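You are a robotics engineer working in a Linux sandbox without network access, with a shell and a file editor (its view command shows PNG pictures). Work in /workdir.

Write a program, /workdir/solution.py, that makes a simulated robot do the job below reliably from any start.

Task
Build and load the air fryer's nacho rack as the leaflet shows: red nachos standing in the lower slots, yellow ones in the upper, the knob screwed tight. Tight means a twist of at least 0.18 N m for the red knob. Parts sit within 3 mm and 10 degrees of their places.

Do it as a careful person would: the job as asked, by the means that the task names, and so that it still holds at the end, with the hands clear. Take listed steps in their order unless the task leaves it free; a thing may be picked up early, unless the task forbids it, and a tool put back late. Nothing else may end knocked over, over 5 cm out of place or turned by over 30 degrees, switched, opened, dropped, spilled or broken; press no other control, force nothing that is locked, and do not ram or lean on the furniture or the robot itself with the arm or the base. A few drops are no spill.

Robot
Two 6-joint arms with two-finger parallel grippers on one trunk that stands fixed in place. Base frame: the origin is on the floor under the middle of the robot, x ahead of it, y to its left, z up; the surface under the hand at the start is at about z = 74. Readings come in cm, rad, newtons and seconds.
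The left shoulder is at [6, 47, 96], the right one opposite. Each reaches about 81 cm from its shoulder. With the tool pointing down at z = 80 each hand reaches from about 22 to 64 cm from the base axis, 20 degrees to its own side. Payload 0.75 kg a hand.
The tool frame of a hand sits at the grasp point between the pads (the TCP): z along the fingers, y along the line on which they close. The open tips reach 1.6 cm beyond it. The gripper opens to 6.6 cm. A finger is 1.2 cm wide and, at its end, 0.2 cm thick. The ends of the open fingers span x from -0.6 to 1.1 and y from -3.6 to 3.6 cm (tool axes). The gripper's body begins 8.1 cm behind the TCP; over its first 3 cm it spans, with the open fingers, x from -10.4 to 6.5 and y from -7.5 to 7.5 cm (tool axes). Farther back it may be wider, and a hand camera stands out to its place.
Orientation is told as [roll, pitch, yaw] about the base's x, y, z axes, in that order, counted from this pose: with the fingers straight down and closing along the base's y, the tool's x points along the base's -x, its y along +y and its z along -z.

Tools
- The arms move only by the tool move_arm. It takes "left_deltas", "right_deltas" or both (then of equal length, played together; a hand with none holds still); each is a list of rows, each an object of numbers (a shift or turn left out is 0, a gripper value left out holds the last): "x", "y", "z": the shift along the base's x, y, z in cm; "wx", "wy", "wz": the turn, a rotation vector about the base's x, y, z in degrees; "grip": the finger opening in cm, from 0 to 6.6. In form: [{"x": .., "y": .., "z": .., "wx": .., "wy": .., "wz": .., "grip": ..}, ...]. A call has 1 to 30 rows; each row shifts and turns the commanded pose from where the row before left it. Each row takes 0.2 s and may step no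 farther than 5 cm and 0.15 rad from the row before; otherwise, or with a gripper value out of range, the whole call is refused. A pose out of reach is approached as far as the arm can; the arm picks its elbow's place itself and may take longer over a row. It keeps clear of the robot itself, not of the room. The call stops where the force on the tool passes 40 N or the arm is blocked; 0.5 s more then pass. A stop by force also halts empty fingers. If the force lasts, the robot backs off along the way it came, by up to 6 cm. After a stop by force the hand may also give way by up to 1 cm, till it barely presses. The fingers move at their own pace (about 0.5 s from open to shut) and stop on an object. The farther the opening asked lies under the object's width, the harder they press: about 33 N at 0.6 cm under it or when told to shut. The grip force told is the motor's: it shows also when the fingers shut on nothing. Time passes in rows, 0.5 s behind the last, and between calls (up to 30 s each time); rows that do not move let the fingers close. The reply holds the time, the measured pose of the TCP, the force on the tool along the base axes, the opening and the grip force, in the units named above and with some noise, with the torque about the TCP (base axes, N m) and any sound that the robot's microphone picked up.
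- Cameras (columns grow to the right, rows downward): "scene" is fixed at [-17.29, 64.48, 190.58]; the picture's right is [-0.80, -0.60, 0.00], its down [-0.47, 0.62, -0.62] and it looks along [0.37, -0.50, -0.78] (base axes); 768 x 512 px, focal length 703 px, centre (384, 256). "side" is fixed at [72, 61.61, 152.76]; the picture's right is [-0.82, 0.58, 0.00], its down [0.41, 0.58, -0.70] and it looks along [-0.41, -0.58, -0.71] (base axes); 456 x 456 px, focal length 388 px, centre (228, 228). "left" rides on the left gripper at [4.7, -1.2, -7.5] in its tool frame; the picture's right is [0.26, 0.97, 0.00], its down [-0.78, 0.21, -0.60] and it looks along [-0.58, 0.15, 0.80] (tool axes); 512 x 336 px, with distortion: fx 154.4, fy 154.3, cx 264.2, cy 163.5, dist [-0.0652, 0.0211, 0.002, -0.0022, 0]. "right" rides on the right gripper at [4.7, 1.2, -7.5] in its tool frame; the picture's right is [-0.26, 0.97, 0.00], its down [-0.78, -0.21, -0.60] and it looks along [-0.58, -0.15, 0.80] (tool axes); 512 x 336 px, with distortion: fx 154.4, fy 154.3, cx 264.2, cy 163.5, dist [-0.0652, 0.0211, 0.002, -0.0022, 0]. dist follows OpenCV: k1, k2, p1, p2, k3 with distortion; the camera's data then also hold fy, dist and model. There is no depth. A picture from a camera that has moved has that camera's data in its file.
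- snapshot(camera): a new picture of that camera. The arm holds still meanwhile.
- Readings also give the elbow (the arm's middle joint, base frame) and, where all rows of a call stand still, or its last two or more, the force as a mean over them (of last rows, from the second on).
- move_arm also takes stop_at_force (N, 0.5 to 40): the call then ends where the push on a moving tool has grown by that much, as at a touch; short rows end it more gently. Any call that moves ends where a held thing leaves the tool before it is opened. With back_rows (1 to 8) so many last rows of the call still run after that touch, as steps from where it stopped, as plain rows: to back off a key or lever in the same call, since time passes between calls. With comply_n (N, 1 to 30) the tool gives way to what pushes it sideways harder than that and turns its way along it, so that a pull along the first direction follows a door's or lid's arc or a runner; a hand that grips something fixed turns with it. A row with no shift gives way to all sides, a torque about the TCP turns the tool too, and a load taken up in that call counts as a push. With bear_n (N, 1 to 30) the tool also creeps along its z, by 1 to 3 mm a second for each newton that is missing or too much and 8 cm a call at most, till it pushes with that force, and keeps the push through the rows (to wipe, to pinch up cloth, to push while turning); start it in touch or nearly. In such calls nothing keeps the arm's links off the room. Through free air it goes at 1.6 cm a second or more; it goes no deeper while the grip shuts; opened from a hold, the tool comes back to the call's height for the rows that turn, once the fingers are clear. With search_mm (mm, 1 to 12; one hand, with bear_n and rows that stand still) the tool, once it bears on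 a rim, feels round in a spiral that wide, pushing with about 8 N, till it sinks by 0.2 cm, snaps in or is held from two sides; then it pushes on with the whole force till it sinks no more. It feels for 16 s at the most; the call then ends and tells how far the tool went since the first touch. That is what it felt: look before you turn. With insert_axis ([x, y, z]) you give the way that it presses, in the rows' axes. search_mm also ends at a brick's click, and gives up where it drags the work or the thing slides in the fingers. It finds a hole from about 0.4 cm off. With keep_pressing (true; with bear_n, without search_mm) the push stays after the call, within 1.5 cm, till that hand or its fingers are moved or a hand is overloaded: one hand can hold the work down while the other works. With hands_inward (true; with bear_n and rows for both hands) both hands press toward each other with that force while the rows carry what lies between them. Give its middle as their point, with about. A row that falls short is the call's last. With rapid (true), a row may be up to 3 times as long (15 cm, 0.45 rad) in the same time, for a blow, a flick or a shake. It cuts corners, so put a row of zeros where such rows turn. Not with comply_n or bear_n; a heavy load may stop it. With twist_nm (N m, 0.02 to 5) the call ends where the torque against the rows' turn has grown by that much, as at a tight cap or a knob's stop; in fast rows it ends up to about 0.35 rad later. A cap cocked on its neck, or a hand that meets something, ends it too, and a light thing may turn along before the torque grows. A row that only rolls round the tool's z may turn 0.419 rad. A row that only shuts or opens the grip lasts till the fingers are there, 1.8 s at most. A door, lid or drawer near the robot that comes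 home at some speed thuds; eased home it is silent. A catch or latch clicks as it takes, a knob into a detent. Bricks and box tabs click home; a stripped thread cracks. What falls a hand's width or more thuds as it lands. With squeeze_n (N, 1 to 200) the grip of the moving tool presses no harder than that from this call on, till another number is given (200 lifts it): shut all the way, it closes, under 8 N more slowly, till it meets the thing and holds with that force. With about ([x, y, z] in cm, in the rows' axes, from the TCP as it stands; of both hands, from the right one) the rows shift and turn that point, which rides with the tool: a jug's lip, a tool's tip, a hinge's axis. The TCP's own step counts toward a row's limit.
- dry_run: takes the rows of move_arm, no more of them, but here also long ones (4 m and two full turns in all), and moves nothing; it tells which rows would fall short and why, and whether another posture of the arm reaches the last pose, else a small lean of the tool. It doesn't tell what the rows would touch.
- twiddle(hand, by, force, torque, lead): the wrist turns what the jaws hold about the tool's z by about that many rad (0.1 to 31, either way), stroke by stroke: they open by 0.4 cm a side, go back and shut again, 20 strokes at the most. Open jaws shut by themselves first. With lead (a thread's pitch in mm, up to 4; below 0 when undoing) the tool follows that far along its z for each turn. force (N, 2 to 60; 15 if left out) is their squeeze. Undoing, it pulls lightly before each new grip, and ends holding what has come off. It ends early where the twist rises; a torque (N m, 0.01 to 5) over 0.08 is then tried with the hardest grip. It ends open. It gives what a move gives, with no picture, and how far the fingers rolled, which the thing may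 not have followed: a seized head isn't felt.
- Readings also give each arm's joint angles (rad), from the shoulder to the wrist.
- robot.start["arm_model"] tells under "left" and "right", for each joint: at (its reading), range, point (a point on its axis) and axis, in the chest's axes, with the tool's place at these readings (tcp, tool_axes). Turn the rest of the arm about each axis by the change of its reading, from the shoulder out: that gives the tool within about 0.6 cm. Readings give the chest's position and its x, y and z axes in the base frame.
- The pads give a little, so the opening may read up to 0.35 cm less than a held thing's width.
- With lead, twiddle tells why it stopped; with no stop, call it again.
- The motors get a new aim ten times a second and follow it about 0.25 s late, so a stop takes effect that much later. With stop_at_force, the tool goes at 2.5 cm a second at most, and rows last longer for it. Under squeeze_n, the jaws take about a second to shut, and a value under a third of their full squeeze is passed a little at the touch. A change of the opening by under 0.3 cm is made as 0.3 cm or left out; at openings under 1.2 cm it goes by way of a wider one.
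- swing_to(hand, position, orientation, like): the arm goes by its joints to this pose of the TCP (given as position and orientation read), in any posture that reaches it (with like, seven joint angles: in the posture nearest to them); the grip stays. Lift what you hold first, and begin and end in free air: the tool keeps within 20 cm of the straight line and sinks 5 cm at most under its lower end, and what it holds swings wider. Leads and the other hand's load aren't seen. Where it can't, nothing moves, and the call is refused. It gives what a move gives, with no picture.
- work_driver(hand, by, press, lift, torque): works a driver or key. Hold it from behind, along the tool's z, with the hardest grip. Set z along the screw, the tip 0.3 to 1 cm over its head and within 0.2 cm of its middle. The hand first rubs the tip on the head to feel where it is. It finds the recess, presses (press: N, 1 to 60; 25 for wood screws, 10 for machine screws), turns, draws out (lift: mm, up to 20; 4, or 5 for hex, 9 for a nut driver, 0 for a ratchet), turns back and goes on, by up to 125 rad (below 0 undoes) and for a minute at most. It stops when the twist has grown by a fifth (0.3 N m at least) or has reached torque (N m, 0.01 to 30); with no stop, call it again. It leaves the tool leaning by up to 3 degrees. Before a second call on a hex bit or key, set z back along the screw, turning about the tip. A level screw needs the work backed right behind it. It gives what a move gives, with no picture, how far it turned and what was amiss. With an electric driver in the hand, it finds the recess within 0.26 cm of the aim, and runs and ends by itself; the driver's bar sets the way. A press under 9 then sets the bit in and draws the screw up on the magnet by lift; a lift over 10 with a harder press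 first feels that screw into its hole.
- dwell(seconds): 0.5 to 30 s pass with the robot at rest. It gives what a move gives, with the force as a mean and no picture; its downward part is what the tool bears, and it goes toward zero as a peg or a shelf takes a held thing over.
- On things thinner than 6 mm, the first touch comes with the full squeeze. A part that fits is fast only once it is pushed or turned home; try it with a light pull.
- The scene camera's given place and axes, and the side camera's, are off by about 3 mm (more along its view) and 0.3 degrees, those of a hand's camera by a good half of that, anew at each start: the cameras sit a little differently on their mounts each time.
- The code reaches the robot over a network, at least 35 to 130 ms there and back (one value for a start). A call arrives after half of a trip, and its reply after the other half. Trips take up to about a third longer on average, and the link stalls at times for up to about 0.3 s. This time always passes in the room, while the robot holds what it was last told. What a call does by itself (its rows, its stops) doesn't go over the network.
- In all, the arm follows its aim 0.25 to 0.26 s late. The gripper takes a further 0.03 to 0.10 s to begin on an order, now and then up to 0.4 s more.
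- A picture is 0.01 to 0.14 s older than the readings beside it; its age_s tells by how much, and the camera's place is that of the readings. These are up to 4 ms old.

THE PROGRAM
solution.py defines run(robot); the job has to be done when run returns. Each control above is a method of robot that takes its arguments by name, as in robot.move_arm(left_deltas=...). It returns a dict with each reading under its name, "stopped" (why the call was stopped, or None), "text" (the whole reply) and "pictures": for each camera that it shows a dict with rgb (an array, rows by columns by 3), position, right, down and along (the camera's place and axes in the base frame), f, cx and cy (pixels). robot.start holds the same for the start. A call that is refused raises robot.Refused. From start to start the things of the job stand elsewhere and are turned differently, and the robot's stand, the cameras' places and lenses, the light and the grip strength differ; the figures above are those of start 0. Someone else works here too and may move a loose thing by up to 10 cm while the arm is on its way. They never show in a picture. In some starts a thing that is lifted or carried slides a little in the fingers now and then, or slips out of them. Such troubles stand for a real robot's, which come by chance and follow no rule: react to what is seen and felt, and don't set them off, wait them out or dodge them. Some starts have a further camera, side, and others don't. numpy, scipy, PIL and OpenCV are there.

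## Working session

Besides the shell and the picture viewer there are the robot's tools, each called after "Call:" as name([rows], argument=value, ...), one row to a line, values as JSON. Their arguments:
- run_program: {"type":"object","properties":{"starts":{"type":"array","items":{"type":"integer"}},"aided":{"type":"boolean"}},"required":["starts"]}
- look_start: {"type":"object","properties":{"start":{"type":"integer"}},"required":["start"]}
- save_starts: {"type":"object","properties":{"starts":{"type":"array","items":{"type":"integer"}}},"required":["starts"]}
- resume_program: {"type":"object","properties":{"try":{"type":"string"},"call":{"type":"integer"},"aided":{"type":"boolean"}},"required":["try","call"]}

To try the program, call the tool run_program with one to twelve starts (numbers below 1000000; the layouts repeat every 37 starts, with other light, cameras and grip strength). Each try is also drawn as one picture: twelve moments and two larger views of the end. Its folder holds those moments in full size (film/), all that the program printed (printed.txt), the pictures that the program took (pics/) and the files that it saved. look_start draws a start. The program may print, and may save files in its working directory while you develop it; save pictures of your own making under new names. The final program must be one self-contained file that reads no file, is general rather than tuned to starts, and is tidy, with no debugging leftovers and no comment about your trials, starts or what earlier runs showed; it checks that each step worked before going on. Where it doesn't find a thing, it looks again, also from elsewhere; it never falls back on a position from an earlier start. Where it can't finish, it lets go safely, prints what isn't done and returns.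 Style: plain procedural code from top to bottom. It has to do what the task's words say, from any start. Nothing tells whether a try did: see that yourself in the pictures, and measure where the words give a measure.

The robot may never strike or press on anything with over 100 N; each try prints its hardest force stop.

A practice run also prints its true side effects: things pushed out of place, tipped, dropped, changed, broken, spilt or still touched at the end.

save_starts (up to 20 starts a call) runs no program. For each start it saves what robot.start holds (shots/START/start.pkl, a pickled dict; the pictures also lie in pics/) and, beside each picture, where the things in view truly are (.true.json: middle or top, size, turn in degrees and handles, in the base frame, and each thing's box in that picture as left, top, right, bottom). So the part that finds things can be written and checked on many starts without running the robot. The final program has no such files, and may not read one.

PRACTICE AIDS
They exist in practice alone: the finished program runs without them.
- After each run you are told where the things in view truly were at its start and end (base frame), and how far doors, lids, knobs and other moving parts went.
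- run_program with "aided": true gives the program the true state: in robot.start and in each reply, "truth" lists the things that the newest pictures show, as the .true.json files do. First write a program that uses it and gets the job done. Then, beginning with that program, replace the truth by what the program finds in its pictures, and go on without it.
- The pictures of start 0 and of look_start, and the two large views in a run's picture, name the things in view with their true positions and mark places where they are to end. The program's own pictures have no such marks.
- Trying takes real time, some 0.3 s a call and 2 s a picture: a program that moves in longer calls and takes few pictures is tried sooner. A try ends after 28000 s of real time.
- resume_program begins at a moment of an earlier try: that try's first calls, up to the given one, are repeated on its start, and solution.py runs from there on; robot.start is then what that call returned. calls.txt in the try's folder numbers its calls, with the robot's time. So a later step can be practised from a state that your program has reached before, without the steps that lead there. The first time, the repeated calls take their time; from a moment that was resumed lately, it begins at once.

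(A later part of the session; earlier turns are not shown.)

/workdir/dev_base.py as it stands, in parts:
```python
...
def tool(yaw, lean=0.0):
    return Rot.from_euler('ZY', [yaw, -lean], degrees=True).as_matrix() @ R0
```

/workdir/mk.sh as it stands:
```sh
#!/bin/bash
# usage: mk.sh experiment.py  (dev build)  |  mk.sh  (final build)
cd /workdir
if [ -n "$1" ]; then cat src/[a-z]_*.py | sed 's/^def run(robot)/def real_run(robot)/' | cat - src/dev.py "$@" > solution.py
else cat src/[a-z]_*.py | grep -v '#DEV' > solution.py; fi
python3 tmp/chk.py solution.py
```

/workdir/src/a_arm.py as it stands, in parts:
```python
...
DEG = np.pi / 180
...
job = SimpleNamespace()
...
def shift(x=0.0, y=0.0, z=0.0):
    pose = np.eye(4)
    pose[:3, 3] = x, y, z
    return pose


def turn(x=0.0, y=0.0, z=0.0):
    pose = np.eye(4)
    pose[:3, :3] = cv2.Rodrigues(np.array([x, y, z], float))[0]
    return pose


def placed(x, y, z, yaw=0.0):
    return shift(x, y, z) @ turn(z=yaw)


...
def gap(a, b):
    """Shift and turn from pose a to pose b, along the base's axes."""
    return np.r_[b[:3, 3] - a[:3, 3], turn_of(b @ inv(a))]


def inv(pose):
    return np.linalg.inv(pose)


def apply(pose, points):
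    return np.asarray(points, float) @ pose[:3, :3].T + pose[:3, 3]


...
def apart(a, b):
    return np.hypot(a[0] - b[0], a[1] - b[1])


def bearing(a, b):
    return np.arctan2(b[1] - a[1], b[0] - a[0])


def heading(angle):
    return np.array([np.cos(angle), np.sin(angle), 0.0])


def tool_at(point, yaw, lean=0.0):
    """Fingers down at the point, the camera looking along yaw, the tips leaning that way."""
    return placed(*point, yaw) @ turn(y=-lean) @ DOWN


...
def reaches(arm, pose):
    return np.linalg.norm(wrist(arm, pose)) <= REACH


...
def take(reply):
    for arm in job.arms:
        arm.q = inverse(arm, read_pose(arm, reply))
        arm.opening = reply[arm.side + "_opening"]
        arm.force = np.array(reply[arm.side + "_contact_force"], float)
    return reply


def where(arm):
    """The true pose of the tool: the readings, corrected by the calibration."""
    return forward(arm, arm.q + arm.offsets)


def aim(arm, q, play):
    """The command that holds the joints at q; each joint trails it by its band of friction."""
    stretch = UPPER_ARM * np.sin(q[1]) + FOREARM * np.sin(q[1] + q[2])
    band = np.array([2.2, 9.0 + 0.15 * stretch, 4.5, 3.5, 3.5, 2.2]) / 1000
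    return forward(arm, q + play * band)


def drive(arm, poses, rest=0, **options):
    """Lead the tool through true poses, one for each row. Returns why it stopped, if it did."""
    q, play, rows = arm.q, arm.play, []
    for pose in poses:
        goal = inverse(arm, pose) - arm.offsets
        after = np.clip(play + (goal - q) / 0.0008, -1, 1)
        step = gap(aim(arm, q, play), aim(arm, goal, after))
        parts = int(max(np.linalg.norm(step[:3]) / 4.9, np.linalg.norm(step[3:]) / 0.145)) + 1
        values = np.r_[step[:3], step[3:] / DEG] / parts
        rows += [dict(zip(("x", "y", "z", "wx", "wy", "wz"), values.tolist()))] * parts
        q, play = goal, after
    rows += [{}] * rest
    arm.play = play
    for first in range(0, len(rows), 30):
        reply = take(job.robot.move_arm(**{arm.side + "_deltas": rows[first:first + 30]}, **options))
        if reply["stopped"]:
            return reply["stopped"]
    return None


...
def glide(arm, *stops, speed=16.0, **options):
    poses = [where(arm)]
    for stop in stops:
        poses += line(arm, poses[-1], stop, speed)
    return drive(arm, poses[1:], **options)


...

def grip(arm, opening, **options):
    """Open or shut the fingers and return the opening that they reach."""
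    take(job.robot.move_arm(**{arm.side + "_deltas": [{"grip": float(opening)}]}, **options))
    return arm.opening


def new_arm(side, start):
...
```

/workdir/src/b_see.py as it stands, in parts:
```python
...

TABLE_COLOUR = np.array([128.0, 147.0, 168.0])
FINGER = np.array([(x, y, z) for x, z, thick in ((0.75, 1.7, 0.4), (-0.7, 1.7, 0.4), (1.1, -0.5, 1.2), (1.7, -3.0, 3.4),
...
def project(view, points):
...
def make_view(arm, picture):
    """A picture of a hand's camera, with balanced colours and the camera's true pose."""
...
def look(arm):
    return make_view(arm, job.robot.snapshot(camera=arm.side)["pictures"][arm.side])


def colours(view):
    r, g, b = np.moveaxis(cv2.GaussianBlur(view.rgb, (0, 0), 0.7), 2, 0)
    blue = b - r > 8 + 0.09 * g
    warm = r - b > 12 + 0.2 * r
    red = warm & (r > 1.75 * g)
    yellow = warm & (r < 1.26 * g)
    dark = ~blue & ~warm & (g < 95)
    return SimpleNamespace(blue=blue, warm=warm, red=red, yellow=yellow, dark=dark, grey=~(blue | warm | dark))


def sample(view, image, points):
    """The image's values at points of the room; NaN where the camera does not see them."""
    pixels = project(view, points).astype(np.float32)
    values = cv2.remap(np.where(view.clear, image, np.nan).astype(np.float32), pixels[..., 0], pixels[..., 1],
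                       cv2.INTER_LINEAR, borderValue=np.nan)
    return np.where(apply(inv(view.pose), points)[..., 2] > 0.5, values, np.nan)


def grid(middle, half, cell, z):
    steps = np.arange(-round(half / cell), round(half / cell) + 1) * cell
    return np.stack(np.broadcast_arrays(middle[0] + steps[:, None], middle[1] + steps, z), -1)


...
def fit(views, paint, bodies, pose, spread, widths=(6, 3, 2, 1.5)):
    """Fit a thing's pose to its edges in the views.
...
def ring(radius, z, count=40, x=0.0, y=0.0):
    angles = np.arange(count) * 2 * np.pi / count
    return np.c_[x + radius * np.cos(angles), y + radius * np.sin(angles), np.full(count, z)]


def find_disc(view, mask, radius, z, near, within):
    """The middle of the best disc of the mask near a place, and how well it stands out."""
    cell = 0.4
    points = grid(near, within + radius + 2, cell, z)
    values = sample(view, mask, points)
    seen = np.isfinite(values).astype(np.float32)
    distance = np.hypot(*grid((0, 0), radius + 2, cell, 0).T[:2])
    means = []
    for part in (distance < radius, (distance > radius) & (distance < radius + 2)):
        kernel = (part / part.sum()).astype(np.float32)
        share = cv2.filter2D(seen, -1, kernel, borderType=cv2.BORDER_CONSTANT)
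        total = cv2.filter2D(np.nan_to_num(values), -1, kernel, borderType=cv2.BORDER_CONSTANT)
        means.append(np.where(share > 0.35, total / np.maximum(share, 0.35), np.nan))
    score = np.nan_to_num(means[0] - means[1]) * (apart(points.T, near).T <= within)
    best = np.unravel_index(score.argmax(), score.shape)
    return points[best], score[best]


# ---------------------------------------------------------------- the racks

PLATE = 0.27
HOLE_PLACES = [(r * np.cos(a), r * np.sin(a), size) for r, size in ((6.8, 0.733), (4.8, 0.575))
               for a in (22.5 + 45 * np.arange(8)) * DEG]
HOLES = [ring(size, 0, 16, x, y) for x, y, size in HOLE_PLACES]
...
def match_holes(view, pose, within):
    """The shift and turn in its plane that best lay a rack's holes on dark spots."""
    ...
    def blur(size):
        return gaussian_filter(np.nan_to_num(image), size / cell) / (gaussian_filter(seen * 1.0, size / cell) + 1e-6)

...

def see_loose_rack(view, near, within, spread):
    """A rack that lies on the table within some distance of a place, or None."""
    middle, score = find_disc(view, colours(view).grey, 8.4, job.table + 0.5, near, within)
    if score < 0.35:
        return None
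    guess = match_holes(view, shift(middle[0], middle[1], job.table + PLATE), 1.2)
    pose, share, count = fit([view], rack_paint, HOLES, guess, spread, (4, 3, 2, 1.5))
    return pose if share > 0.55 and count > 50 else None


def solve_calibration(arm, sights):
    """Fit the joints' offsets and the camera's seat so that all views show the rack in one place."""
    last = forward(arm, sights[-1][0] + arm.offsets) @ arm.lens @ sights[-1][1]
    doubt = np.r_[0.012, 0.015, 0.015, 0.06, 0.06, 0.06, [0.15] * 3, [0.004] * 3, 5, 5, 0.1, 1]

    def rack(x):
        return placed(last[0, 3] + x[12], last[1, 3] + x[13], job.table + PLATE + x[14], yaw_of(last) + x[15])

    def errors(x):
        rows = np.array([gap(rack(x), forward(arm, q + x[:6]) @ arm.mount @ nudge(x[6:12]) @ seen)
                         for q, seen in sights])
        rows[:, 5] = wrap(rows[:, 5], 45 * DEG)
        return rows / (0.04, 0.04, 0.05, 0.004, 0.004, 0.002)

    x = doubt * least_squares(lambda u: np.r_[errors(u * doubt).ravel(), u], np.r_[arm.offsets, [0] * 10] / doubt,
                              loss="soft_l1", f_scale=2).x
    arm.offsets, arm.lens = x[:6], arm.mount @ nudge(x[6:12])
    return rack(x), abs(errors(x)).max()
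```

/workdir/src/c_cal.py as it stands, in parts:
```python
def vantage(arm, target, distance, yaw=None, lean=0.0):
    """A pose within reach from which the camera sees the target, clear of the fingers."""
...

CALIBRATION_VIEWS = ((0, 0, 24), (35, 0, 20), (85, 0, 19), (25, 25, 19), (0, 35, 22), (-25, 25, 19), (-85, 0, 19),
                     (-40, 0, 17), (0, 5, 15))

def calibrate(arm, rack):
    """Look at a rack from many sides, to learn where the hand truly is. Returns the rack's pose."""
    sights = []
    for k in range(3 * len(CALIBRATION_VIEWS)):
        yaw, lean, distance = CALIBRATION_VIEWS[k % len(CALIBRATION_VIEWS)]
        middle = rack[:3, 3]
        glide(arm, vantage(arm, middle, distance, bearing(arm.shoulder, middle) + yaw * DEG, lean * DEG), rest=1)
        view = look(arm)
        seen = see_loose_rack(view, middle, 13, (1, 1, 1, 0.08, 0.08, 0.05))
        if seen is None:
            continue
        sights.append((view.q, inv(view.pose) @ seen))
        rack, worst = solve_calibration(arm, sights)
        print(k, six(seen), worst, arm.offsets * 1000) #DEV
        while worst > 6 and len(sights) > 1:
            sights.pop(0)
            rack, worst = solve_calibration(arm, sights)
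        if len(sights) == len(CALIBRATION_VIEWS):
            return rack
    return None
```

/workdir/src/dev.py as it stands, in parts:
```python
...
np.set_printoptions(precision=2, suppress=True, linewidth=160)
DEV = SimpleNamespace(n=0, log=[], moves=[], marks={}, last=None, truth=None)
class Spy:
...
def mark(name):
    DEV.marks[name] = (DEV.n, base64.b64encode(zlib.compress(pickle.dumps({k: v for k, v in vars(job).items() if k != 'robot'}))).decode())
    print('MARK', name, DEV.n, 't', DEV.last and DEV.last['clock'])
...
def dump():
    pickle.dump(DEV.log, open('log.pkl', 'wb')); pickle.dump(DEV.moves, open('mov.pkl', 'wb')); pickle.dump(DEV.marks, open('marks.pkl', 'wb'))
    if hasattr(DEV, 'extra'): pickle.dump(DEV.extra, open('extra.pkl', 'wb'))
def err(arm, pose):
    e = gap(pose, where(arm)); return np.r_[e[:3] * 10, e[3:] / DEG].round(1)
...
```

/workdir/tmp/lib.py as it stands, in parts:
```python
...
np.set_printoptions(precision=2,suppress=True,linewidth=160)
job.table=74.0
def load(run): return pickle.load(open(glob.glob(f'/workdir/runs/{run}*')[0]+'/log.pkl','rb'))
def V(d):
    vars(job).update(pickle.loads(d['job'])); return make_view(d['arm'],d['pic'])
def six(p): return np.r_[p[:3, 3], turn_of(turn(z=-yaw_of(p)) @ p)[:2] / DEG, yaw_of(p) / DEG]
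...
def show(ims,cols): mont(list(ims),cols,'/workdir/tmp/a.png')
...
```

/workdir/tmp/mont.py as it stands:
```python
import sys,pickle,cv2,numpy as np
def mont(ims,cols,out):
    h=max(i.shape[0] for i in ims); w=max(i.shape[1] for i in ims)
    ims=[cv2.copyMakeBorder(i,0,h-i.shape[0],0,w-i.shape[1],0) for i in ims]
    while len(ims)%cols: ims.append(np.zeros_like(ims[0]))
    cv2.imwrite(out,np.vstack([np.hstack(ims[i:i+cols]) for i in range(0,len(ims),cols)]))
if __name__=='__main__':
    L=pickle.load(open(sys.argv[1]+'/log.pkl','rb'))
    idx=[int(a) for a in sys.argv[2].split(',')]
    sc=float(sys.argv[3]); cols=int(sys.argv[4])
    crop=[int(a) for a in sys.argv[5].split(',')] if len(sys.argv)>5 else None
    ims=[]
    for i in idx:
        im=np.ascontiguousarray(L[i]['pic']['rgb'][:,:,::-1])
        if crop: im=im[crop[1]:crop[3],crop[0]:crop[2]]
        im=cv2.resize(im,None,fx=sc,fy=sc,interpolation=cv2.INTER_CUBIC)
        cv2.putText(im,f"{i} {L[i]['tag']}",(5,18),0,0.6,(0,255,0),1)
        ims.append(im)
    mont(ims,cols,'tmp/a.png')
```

View /workdir/tmp/a.png

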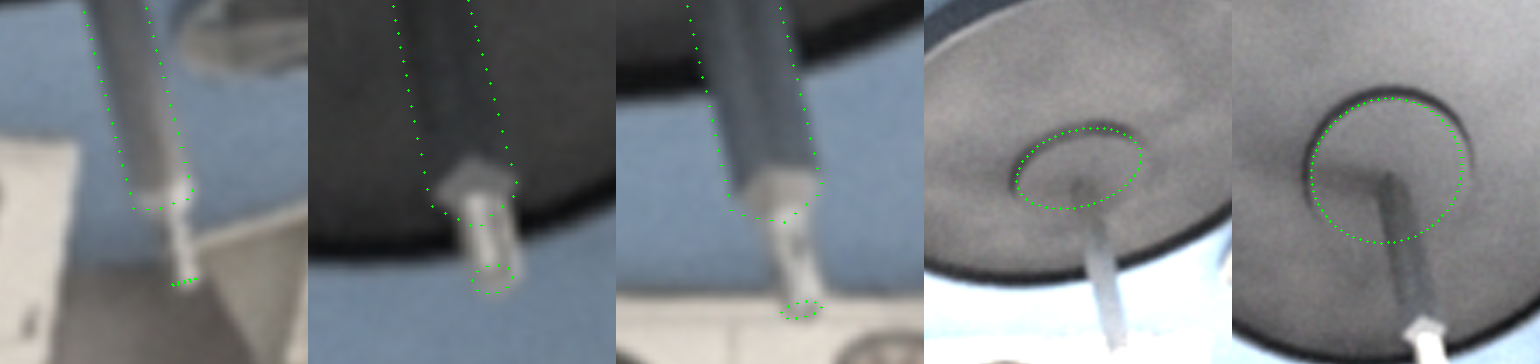

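```bash
cd /workdir
python3 - <<'E'
s=open('src/a_arm.py').read()
s=s.replace('''        step = gap(aim(arm, q, play)''','''        if goal[4] < 0.25 or abs(goal[3]) > 1.9 or abs(goal[5]) > 3.0 or goal[2] < 0.33: print('POSTURE', DEV.n, goal / DEG) #DEV
        step = gap(aim(arm, q, play)''')
s=s.replace('''    arm.play = play
    for first''','''    before = arm.q, arm.play #DEV
    arm.play = play
    for first''')
s=s.replace('''            return reply["stopped"]
    return None''','''            print('STOPPED', DEV.n, reply['stopped']) #DEV
            return reply["stopped"]
    DEV.drives.append((DEV.n, arm.side, *before, q, play, arm.q, len(poses), rest)) #DEV
    return None''')
s=s.replace('''def grip(arm''','''def lower(arm, pose, step=0.5, push=0.8):
    """Go straight down to the pose in short, corrected steps. Returns how far above it something held the tool."""
    held = 0.0
    left = where(arm)[2, 3] - pose[2, 3]
    for _ in range(40):
        if left < 0.07 or held > push:
            break
        ask = min(step, left)
        glide(arm, shift(z=left - ask) @ pose, speed=5.0)
        gone = left - (where(arm)[2, 3] - pose[2, 3])
        left -= gone
        held = held + ask - gone if gone < 0.4 * ask else 0.0
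        if VERBOSE: print('  lower', DEV.n, err(arm, pose), arm.force, arm.opening) #DEV
    return left


def grip(arm''')
open('src/a_arm.py','w').write(s)
s=open('src/dev.py').read()
s=s.replace("DEV = SimpleNamespace(n=0,","VERBOSE = False\nDEV = SimpleNamespace(drives=[], n=0,").replace("    if hasattr(DEV, 'extra')","    pickle.dump(DEV.drives, open('drives.pkl', 'wb'))\n    if hasattr(DEV, 'extra')")
open('src/dev.py','w').write(s)

s=open('src/b_see.py').read()
i=s.index('def colours(view)'); j=s.index('def sample(')
s=s[:i]+'''def labels(view):
    """The kind of colour of each pixel."""
    r, g, b = np.moveaxis(cv2.GaussianBlur(view.rgb, (0, 0), 0.7), 2, 0)
    warm = r - b > 12 + 0.2 * r
    return np.select([~view.clear, warm & (r > 1.75 * g), warm, g < 80, b - r > 8 + 0.09 * g, g < 95],
                     [UNSEEN, RED, WOOD, DARK, BLUE, DARK], GREY).astype(np.uint8)


'''+s[j:]
s=s.replace("TABLE_COLOUR = ","UNSEEN, BLUE, WOOD, RED, DARK, GREY = range(6)\nCELL = 0.4\nTABLE_COLOUR = ")
i=s.index('def find_disc('); j=s.index('# ---------------------------------------------------------------- the racks')
s=s[:i]+'''def top_view(views, middle, half, z):
    """Colour kinds on a level plane, each cell taken from the camera most nearly above it."""
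    points = grid(middle, half, CELL, z)
    kinds, nearest = np.zeros(points.shape[:2], np.uint8), np.full(points.shape[:2], np.inf)
    for view in views:
        pixels = project(view, points).astype(np.float32)
        seen = cv2.remap(labels(view), pixels[..., 0], pixels[..., 1], cv2.INTER_NEAREST)
        distance = apart(points.T, view.pose[:3, 3]).T
        better = (seen != UNSEEN) & (distance < nearest) & (apply(inv(view.pose), points)[..., 2] > 0.5)
        kinds[better], nearest[better] = seen[better], distance[better]
    return points, kinds


def stand_out(kinds, wanted, outside):
    """For each cell, how well a shape there has the wanted colours and bare table round it.

    outside holds the distance from the shape's rim for the cells round its middle, below 0 within it.
    """
    means = []
    for part, mask in ((outside < 0, np.isin(kinds, wanted)), ((outside > 0.3) & (outside < 2), kinds > BLUE)):
        kernel = (part / part.sum()).astype(np.float32)
        share, total = (cv2.filter2D(m.astype(np.float32), -1, kernel, borderType=cv2.BORDER_CONSTANT)
                        for m in (kinds != UNSEEN, mask))
        means.append(np.where(share > 0.35, total / np.maximum(share, 0.35), np.nan))
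    return np.nan_to_num(means[0] - 0.7 * means[1])


def find_discs(views, colour, radius, z, near, within):
    """The places near a point where a disc of that colour stands out from the table, best first."""
    points, kinds = top_view(views, near, within + radius + 2, z)
    score = stand_out(kinds, [colour], np.hypot(*grid((0, 0), radius + 2, CELL, 0).T[:2]) - radius)
    score *= apart(points.T, near).T <= within
    found = []
    while score.max() > 0.33 and len(found) < 6:
        found.append(points[np.unravel_index(score.argmax(), score.shape)])
        score *= apart(points.T, found[-1]).T > radius + 2
    return found


'''+s[j:]
i=s.index('def see_loose_rack('); j=s.index('def solve_calibration(')
s=s[:i]+'''def see_loose_rack(view, near, within, spread=LEVEL):
    """A rack that lies on the table within some distance of a place, or None."""
    for middle in find_discs([view], GREY, 8.4, job.table + 0.5, near, within)[:2]:
        guess = match_holes(view, shift(middle[0], middle[1], job.table + PLATE), 1.2)
        pose, share, count = fit([view], rack_paint, HOLES, guess, spread, (4, 3, 2, 1.5))
        if share > 0.55 and count > 50:
            return pose
    return None


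'''+s[j:]
s=s.replace("PLATE = 0.27\n","LEVEL = (1, 1, 0.06, 0.002, 0.002, 0.3)\nPLATE = 0.27\n")
open('src/b_see.py','w').write(s)
s=open('src/c_cal.py').read()
i=s.index('CALIBRATION_VIEWS = '); j=s.index('def calibrate')
s=s[:i]+'''CALIBRATION_VIEWS = ((0, 0, 24), (45, 0, 20), (85, 28, 19), (95, 0, 16), (15, 0, 15), (-40, 0, 18), (-85, 28, 19),
                     (-95, 0, 21), (-10, 0, 19))


'''+s[j:]
s=s.replace("        print(k, six(seen), worst, arm.offsets * 1000) #DEV\n","        if worst > 2.5: print('cal', k, six(seen), worst) #DEV\n")
open('src/c_cal.py','w').write(s)
E
cat > src/d_find.py <<'E'
# ---------------------------------------------------------------- finding the things

def tube(radius, low, high, count=40):
    return np.r_[ring(radius, low, count), ring(radius, high, count)]


def box(length, width, low, high):
    return np.array([(a * length / 2, b * width / 2, z) for a in (-1, 1) for b in (-1, 1) for z in (low, high)])


def blue_paint(view):
    return view.rgb[..., 2]


def wood_paint(view):
    return view.rgb[..., 2] - view.rgb[..., 0]


def red_paint(view):
    return 2 * view.rgb[..., 1] - view.rgb[..., 0] - view.rgb[..., 2]


def yellow_paint(view):
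    return -red_paint(view)


PAINTS = {"red": red_paint, "yellow": yellow_paint}
BOSS, SHOULDER, TIP = 0.75, 8.55, 10.1
RACK_HEIGHT, RISER_HEIGHT, KNOB_HEIGHT = 2.1, 3.57, 3.06
ROUND_THINGS = {
    "pan": SimpleNamespace(colour=DARK, radius=8.9, z=1.0, paint=blue_paint, distance=24,
                           body=np.r_[ring(8.76, 0, 60), ring(8.9, 1.53, 60)]),
    "riser": SimpleNamespace(colour=DARK, radius=1.35, z=2.4, paint=blue_paint, distance=15,
                             body=tube(1.33, 0, RISER_HEIGHT, 24)),
    "knob": SimpleNamespace(colour=RED, radius=1.35, z=2.5, paint=red_paint, distance=15,
                            body=tube(1.4, 1.75, KNOB_HEIGHT, 8) @ turn(z=22.5 * DEG)[:3, :3]),
}
BOARD = box(25.0, 7.17, 0, 1.17)
NACHO_HEIGHT = 4.5
NACHO = np.array([(x + 0.35 * np.cos(a), y, z + 0.35 * np.sin(a)) for x, z in ((-2.23, 0.35), (2.23, 0.35), (0, 4.15))
                  for a in np.arange(12) * np.pi / 6 for y in (-0.15, 0.15)])
NACHO_BACK = np.array([(side * 2.25 * t, 0, 4.4 - 3.6 * t) for side in (-1, 1) for t in np.linspace(0, 0.6, 6)])
STAND_SLOTS = [placed((k - 3.5) * 3.1, 0, 1.2, np.pi / 2) for k in range(8)]


def see_round(name, views, near, within):
    """The pan, the riser or the knob, standing on the table within some distance of a place, or None."""
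    thing, best = ROUND_THINGS[name], (0.6, None)
    for middle in find_discs(views, thing.colour, thing.radius, job.table + thing.z, near, within):
        if not between_stands(middle):
            continue
        for yaw in (0, 22.5 * DEG) if name == "knob" else (0,):
            guess = placed(middle[0], middle[1], job.table, yaw)
            spread = (1, 1, 0.05, 0.002, 0.002, 0.3 if name == "knob" else 1e-4)
            pose, share, count = fit(views, thing.paint, [thing.body], guess, spread)
            if VERBOSE: print('  see', name, six(pose), share, count) #DEV
            if share > best[0] and count >= 8:
                best = share, pose
    return best[1]


def between_stands(point):
    return all(arm.stand is None or np.sign(arm.shoulder[1]) * apply(inv(arm.stand), point)[1] < -3.5
               for arm in job.arms)


def find_stand(views, near, within):
    """The rough pose of a nacho stand, its long axis pointing away from the robot, or None."""
    points, kinds = top_view(views, near, within + 15, job.table + 1.5)
    reds = cv2.blur((kinds == RED).astype(np.float32), (25, 25)) > 0.004
    cells, best = grid((0, 0), 15, CELL, 0), (0.45, None)
    for yaw in np.arange(-88, 90, 4) * DEG:
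        local = abs(apply(turn(z=-yaw), cells))
        score = stand_out(kinds, [WOOD, RED], np.maximum(local[..., 0] - 12.5, local[..., 1] - 3.7))
        score *= (apart(points.T, near).T <= within) * (0.7 + 0.3 * reds)
        if score.max() > best[0]:
            best = score.max(), placed(*points[np.unravel_index(score.argmax(), score.shape)][:2], job.table, yaw)
    return best[1]


def nacho_colour(view, pose):
    """'red' or 'yellow' for a nacho that stands at the pose, else None."""
    values = sample(view, red_paint(view), apply(pose, NACHO_BACK)[None])
    if np.isfinite(values).sum() < 4:
        return None
    value = np.nanmedian(values)
    if VERBOSE: print('  chroma', value) #DEV
    return "red" if value < -22 else "yellow" if value > 14 else None


def floor_plan(views, near):
    """For each cell of the table: how far it is from the table's edge, and from things that are no parts of the job."""
    points, kinds = top_view(views, near, 70, job.table)
    blue = cv2.morphologyEx((kinds == BLUE).astype(np.uint8), cv2.MORPH_OPEN, np.ones((3, 3)))
    _, parts, stats, _ = cv2.connectedComponentsWithStats(blue)
    large = np.isin(parts, 1 + np.flatnonzero(stats[1:, cv2.CC_STAT_AREA] > 0.1 * stats[1:, cv2.CC_STAT_AREA].max()))
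    table = np.zeros_like(blue)
    cv2.fillConvexPoly(table, cv2.convexHull(cv2.findNonZero(large.astype(np.uint8))), 1)
    taken = (table > 0) & (blue == 0)
    for x, y, radius, top in obstacles():
        taken &= apart(points.T, (x, y)).T > radius + 2.5
    taken = cv2.morphologyEx(taken.astype(np.uint8), cv2.MORPH_OPEN, np.ones((7, 7)))
    edge, room = (CELL * cv2.distanceTransform(m, cv2.DIST_L2, cv2.DIST_MASK_PRECISE) for m in (table, 1 - taken))
    inside = edge > 2
    return SimpleNamespace(points=points[inside], edge=edge[inside], room=room[inside])


def obstacles(without=()):
    """The parts of the job as upright cylinders: x, y, radius and the height of the top."""
    found = []
    if job.pan is not None and "pan" not in without:
        found += [(*job.pan[:2, 3], 9.0, job.table + job.height), (*job.pan[:2, 3], 2.0, job.table + 11.8)]
    for name in ("riser", "knob"):
        if job.loose[name] is not None and name not in without:
            found.append((*job.loose[name][:2, 3], 1.5, job.table + RISER_HEIGHT))
    for arm in job.arms:
        if arm.rack is not None and arm.side + " rack" not in without:
            found.append((*arm.rack[:2, 3], 8.5, job.table + RACK_HEIGHT))
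        if arm.stand is not None and arm.side + " stand" not in without:
            found += [(*(arm.stand @ slot)[:2, 3], 3.8, job.table + 5.7) for slot in STAND_SLOTS]
    return found


def side_of(arm):
    return np.sign(arm.shoulder[1])


def park(arm):
    """Raise the hand and take it back to its own side."""
    home = tool_at(arm.shoulder + 30 * heading(-10 * DEG * side_of(arm)) + (0, 0, job.table + 24 - arm.shoulder[2]), 0)
    if apart(where(arm)[:3, 3], home[:3, 3]) > 3:
        travel(arm, home)


def travel(arm, pose, clear=15.0, **options):
    """Go up, across at a safe height over the table, and down to the pose."""
    stops = []
    for end in (where(arm), pose):
        high = shift(z=max(job.table + clear - end[2, 3], 0)) @ end
        while not reaches(arm, high) and high[2, 3] > end[2, 3] + 0.1:
            high = shift(*-0.3 * heading(bearing(arm.shoulder, high[:3, 3]))) @ high
        stops.append(high)
    return glide(arm, *stops, pose, **options)


def look_over(arm, middle, aside=0.0):
    """Pictures from high up that together show the table round a point."""
    views = []
    for ahead in (-15, 2, 19):
        travel(arm, vantage(arm, np.r_[middle[0] + ahead, middle[1] + aside, job.table], 36, 0.0))
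        views.append(look(arm))
    return views


def survey():
    """Calibrate both arms on their racks, find all the parts and map the table."""
    views = []
    for arm in job.arms:
        home = arm.shoulder + 45 * heading(-33 * DEG * side_of(arm))
        seen = [make_view(arm, job.robot.start["pictures"][arm.side])]
        for aside in (0, -10, 10, None):
            places = find_discs(seen, GREY, 8.4, job.table + 0.5, home, 24)
            arm.rack = calibrate(arm, shift(*places[0])) if places else None
            if arm.rack is not None or aside is None:
                break
            seen = look_over(arm, home, aside)
        need(arm.rack is not None, "the %s rack was not found" % arm.side)
        views += look_over(arm, arm.rack[:3, 3])
        park(arm)
    middle = (job.arms[0].rack[:3, 3] + job.arms[1].rack[:3, 3]) / 2
    for aside in (-12, 12, None):
        for arm in job.arms:
            if arm.stand is None:
                arm.stand = find_stand(views, arm.rack[:3, 3] + (5, 18 * side_of(arm), 0), 22)
        if job.pan is None:
            job.pan = see_round("pan", views, middle, 40)
        for name in job.loose:
            if job.loose[name] is None:
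                job.loose[name] = see_round(name, views, middle, 45)
        missing = [pose is None for pose in (job.pan, *job.loose.values(), *(arm.stand for arm in job.arms))]
        if not any(missing) or aside is None:
            break
        views = []
        for arm in job.arms:
            views += look_over(arm, arm.rack[:3, 3] + (4, 0, 0), aside * side_of(arm))
            park(arm)
    need(not any(missing), "not all parts were found")
    job.floor = floor_plan(views, middle)


class Unfinished(Exception):
    pass


def need(condition, message):
    if not condition:
        raise Unfinished(message)


def begin(robot):
    job.robot, job.table = robot, 74.0
    job.arms = [new_arm(side, robot.start) for side in ("left", "right")]
    job.pan, job.height, job.loose = None, 1.6, {"riser": None, "knob": None}
    for arm in job.arms:
        arm.rack = arm.stand = None
    take(robot.start)


E
cat > tmp/e2.py <<'E'
def experiment(robot):
    begin(robot); survey(); mark('survey')
    print('pan', six(job.pan), 'riser', six(job.loose['riser']), 'knob', six(job.loose['knob']))
    for arm in job.arms: print(arm.side, six(arm.rack), six(arm.stand), arm.offsets * 1000, gap(arm.mount, arm.lens)[:3])
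E
./mk.sh tmp/e2.py; sed -i 's/^job.table=74.0/job.table=74.0; VERBOSE=False/' tmp/lib.py
```

```text
(no output)
```

Call:
run_program(starts=[0,16,4])

```text
start 0: the program crashed; ended at 130 s after 78 calls; force stops 0; side effects: none; picture: runs/014_start0/film.png
truly, at the start (base frame, cm): black drip pan middle [47.0, -3.0, 79.1], turned -90.0 degrees; round slotted rack middle [45.4, 17.8, 75.0], turned -90.0 degrees; round slotted rack middle [46.2, -24.8, 75.0], turned 82.0 degrees; black riser middle [29.5, -22.1, 75.8], turned -97.0 degrees; red chilli nacho middle [28.4, 35.7, 77.5], turned -88.0 degrees; red chilli nacho middle [34.6, 35.9, 77.5], turned -88.0 degrees; red chilli nacho middle [37.7, 36.0, 77.5], turned -88.0 degrees; red chilli nacho middle [47.0, 36.4, 77.5], turned -88.0 degrees; red chilli nacho middle [40.3, -40.7, 77.5], turned -92.0 degrees; red chilli nacho middle [49.6, -40.9, 77.5], turned -92.0 degrees; red chilli nacho middle [52.7, -41.0, 77.5], turned -92.0 degrees; red chilli nacho middle [58.9, -41.2, 77.5], turned -92.0 degrees; yellow corn nacho middle [31.5, 35.8, 77.5], turned -88.0 degrees; yellow corn nacho middle [40.8, 36.2, 77.5], turned -88.0 degrees; yellow corn nacho middle [43.9, 36.3, 77.5], turned -88.0 degrees; yellow corn nacho middle [50.1, 36.5, 77.5], turned -88.0 degrees
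truly, at the end (base frame, cm): black drip pan middle [47.0, -3.0, 79.1], turned -90.0 degrees; round slotted rack middle [45.4, 17.8, 75.0], turned -90.0 degrees; round slotted rack middle [46.2, -24.8, 75.0], turned 82.0 degrees; black riser middle [29.5, -22.1, 75.8], turned -97.0 degrees; red chilli nacho middle [28.4, 35.7, 77.5], turned -88.0 degrees; red chilli nacho middle [34.6, 35.9, 77.5], turned -88.0 degrees; red chilli nacho middle [37.7, 36.0, 77.5], turned -88.0 degrees; red chilli nacho middle [47.0, 36.4, 77.5], turned -88.0 degrees; red chilli nacho middle [40.3, -40.7, 77.5], turned -92.0 degrees; red chilli nacho middle [49.6, -40.9, 77.5], turned -92.0 degrees; red chilli nacho middle [52.7, -41.0, 77.5], turned -92.0 degrees; red chilli nacho middle [58.9, -41.2, 77.5], turned -92.0 degrees; yellow corn nacho middle [31.5, 35.8, 77.5], turned -88.0 degrees; yellow corn nacho middle [40.8, 36.2, 77.5], turned -88.0 degrees; yellow corn nacho middle [43.9, 36.3, 77.5], turned -88.0 degrees; yellow corn nacho middle [50.1, 36.5, 77.5], turned -88.0 degrees
Traceback (most recent call last):
  File "solution.py", line 759, in run
    try: experiment(Spy(robot))
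         ~~~~~~~~~~^^^^^^^^^^^^
  File "solution.py", line 762, in experiment
    begin(robot); survey(); mark('survey')
                  ~~~~~~^^
  File "solution.py", line 700, in survey
    need(not any(missing), "not all parts were found")
    ~~~~^^^^^^^^^^^^^^^^^^^^^^^^^^^^^^^^^^^^^^^^^^^^^^
  File "solution.py", line 710, in need
    raise Unfinished(message)
<run_path>.Unfinished: not all parts were found

start 16: the program crashed; ended at 131 s after 80 calls; force stops 0; side effects: none; picture: runs/014_start16/film.png
truly, at the start (base frame, cm): black drip pan middle [62.0, 7.0, 79.1], turned -90.0 degrees; round slotted rack middle [53.3, 28.4, 75.0], turned -91.0 degrees; round slotted rack middle [53.2, -13.0, 75.0], turned -85.0 degrees; black riser middle [49.5, 2.2, 75.8], turned 97.0 degrees; red chilli nacho middle [53.8, 47.3, 77.5], turned -102.0 degrees; red chilli nacho middle [59.9, 46.0, 77.5], turned -102.0 degrees; red chilli nacho middle [62.9, 45.3, 77.5], turned -102.0 degrees; red chilli nacho middle [72.0, 43.3, 77.5], turned -102.0 degrees; red chilli nacho middle [49.8, -31.1, 77.5], turned -83.0 degrees; red chilli nacho middle [59.1, -30.0, 77.5], turned -83.0 degrees; red chilli nacho middle [62.2, -29.6, 77.5], turned -83.0 degrees; red chilli nacho middle [68.3, -28.9, 77.5], turned -83.0 degrees; yellow corn nacho middle [56.8, 46.7, 77.5], turned -102.0 degrees; yellow corn nacho middle [65.9, 44.6, 77.5], turned -102.0 degrees; yellow corn nacho middle [68.9, 44.0, 77.5], turned -102.0 degrees; yellow corn nacho middle [75.0, 42.6, 77.5], turned -102.0 degrees
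truly, at the end (base frame, cm): black drip pan middle [62.0, 7.0, 79.1], turned -90.0 degrees; round slotted rack middle [53.3, 28.4, 75.0], turned -91.0 degrees; round slotted rack middle [53.2, -13.0, 75.0], turned -85.0 degrees; black riser middle [49.5, 2.2, 75.8], turned 97.0 degrees; red chilli nacho middle [53.8, 47.3, 77.5], turned -102.0 degrees; red chilli nacho middle [59.9, 46.0, 77.5], turned -102.0 degrees; red chilli nacho middle [62.9, 45.3, 77.5], turned -102.0 degrees; red chilli nacho middle [72.0, 43.3, 77.5], turned -102.0 degrees; red chilli nacho middle [49.8, -31.1, 77.5], turned -83.0 degrees; red chilli nacho middle [59.1, -30.0, 77.5], turned -83.0 degrees; red chilli nacho middle [62.2, -29.6, 77.5], turned -83.0 degrees; red chilli nacho middle [68.3, -28.9, 77.5], turned -83.0 degrees; yellow corn nacho middle [56.8, 46.7, 77.5], turned -102.0 degrees; yellow corn nacho middle [65.9, 44.6, 77.5], turned -102.0 degrees; yellow corn nacho middle [68.9, 44.0, 77.5], turned -102.0 degrees; yellow corn nacho middle [75.0, 42.6, 77.5], turned -102.0 degrees
Traceback (most recent call last):
  File "solution.py", line 759, in run
    try: experiment(Spy(robot))
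         ~~~~~~~~~~^^^^^^^^^^^^
  File "solution.py", line 762, in experiment
    begin(robot); survey(); mark('survey')
                  ~~~~~~^^
  File "solution.py", line 700, in survey
    need(not any(missing), "not all parts were found")
    ~~~~^^^^^^^^^^^^^^^^^^^^^^^^^^^^^^^^^^^^^^^^^^^^^^
  File "solution.py", line 710, in need
    raise Unfinished(message)
<run_path>.Unfinished: not all parts were found

start 4: the program ran to its end; ended at 93 s after 56 calls; force stops 0; side effects: none; picture: runs/014_start4/film.png
truly, at the start (base frame, cm): black drip pan middle [42.0, 12.0, 79.1], turned -90.0 degrees; round slotted rack middle [35.7, 31.7, 75.0], turned -84.0 degrees; round slotted rack middle [32.6, -7.8, 75.0], turned -92.0 degrees; black riser middle [55.8, 3.3, 75.8], turned -78.0 degrees; red chilli nacho middle [30.0, 47.6, 77.5], turned -80.0 degrees; red chilli nacho middle [36.1, 48.6, 77.5], turned -80.0 degrees; red chilli nacho middle [39.1, 49.1, 77.5], turned -80.0 degrees; red chilli nacho middle [48.3, 50.7, 77.5], turned -80.0 degrees; red chilli nacho middle [40.7, -25.6, 77.5], turned -83.0 degrees; red chilli nacho middle [49.9, -24.5, 77.5], turned -83.0 degrees; red chilli nacho middle [53.0, -24.1, 77.5], turned -83.0 degrees; red chilli nacho middle [59.1, -23.3, 77.5], turned -83.0 degrees; yellow corn nacho middle [33.0, 48.1, 77.5], turned -80.0 degrees; yellow corn nacho middle [42.2, 49.7, 77.5], turned -80.0 degrees; yellow corn nacho middle [45.3, 50.2, 77.5], turned -80.0 degrees; yellow corn nacho middle [51.4, 51.3, 77.5], turned -80.0 degrees
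truly, at the end (base frame, cm): black drip pan middle [42.0, 12.0, 79.1], turned -90.0 degrees; round slotted rack middle [27.3, 33.1, 75.0], turned -83.0 degrees; round slotted rack middle [32.6, -7.8, 75.0], turned -92.0 degrees; black riser middle [55.8, 3.3, 75.8], turned -78.0 degrees; red chilli nacho middle [30.0, 47.6, 77.5], turned -80.0 degrees; red chilli nacho middle [36.1, 48.6, 77.5], turned -80.0 degrees; red chilli nacho middle [39.1, 49.1, 77.5], turned -80.0 degrees; red chilli nacho middle [48.3, 50.7, 77.5], turned -80.0 degrees; red chilli nacho middle [40.7, -25.6, 77.5], turned -83.0 degrees; red chilli nacho middle [49.9, -24.5, 77.5], turned -83.0 degrees; red chilli nacho middle [53.0, -24.1, 77.5], turned -83.0 degrees; red chilli nacho middle [59.1, -23.3, 77.5], turned -83.0 degrees; yellow corn nacho middle [33.0, 48.1, 77.5], turned -80.0 degrees; yellow corn nacho middle [42.2, 49.7, 77.5], turned -80.0 degrees; yellow corn nacho middle [45.3, 50.2, 77.5], turned -80.0 degrees; yellow corn nacho middle [51.4, 51.3, 77.5], turned -80.0 degrees
cal 3 [27.33 33.54 74.31 -0.01 -0.41  6.59] 207.61647194189158
MARK survey 56 t 93.1
pan [42.1  12.52 73.96 -0.05 -0.01 -0.  ] riser [56.2   3.82 74.    0.   -0.    0.  ] knob [ 46.46 -10.69  74.    -0.     0.    32.63]
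left [27.32 33.55 74.33  0.    0.    6.94] [40.32 49.55 74.    0.    0.    8.  ] [-0.01  3.67 -4.41 25.71  4.33 -2.98] [-0.11  0.03  0.07]
right [32.64 -7.24 74.22  0.    0.   -2.21] [ 48.44 -23.64  74.     0.     0.     8.  ] [  0.01  -3.33   4.26  33.23 -19.26 -83.38] [ 0.09 -0.03 -0.15]
```

```bash
cd /workdir; cat >> tmp/lib.py <<'E'
PAL=np.array([(0,0,0),(255,130,40),(60,140,200),(0,0,255),(70,70,70),(220,220,220)],np.uint8)
def topim(views,mid,half=50,z=75,S=2): return cv2.resize(PAL[top_view(views,mid,half,z)[1][::-1,::-1]],None,fx=S,fy=S,interpolation=0)
E
cat > tmp/t8.py <<'E'
from lib import *
import lib
lib.VERBOSE=True; ims=[]
for run in ('014_start0','014_start16'):
    L=[d for d in load(run) if 'look_over' in d['tag']]; Vs=[V(d) for d in L]
    print(run,job.pan is None,{k:v is None for k,v in job.loose.items()},[a.stand is None for a in job.arms])
    mid=(job.arms[0].rack[:3,3]+job.arms[1].rack[:3,3])/2
    for n in ROUND_THINGS: see_round(n,Vs[:6],mid,45)
    ims.append(topim(Vs[:6],mid,56))
show(ims,2)
E
python3 tmp/t8.py
```

```text
014_start0 True {'riser': False, 'knob': False} [False, False]
  see pan [47.03 -1.88 74.03 -0.01  0.   -0.  ] 0.4483985765124555 126
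  see riser [ 30.12 -21.54  73.99  -0.     0.    -0.  ] 0.7241379310344828 42
  see riser [54.27  2.16 74.    0.    0.   -0.  ] 0.11428571428571428 8
  see riser [41.46  3.1  74.    0.   -0.    0.  ] 0.0684931506849315 5
  see riser [ 49.14 -10.97  74.    -0.    -0.    -0.  ] 0.05263157894736842 3
  see riser [51.7   5.44 74.   -0.    0.   -0.  ] 0.09375 6
  see riser [54.73 -5.41 74.    0.   -0.    0.  ] 0.15151515151515152 10
  see knob [ 33.68 -11.77  74.    -0.    -0.    -6.51] 0.5909090909090909 26
  see knob [ 33.68 -11.77  74.    -0.    -0.    21.13] 0.6136363636363636 27
014_start16 True {'riser': True, 'knob': True} [False, False]
  see pan [62.41  7.67 74.04 -0.03 -0.03 -0.  ] 0.4493927125506073 111
  see riser [48.82  3.44 74.01  0.   -0.   -0.  ] 0.375 30
  see riser [53.74  6.72 74.   -0.    0.    0.  ] 0.07142857142857142 4
  see riser [68.8  7.3 74.   0.  -0.  -0. ] 0.08333333333333333 5
  see riser [66.22 14.64 74.   -0.    0.   -0.  ] 0.10144927536231885 7
  see riser [62.83  0.45 74.   -0.   -0.    0.  ] 0.08333333333333333 5
  see riser [56.1  13.32 73.99  0.    0.   -0.  ] 0.17307692307692307 9
  see knob [42.77  5.43 74.   -0.    0.    0.69] 0.3023255813953488 13
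  see knob [42.69  5.37 74.   -0.   -0.   23.86] 0.32558139534883723 14
```

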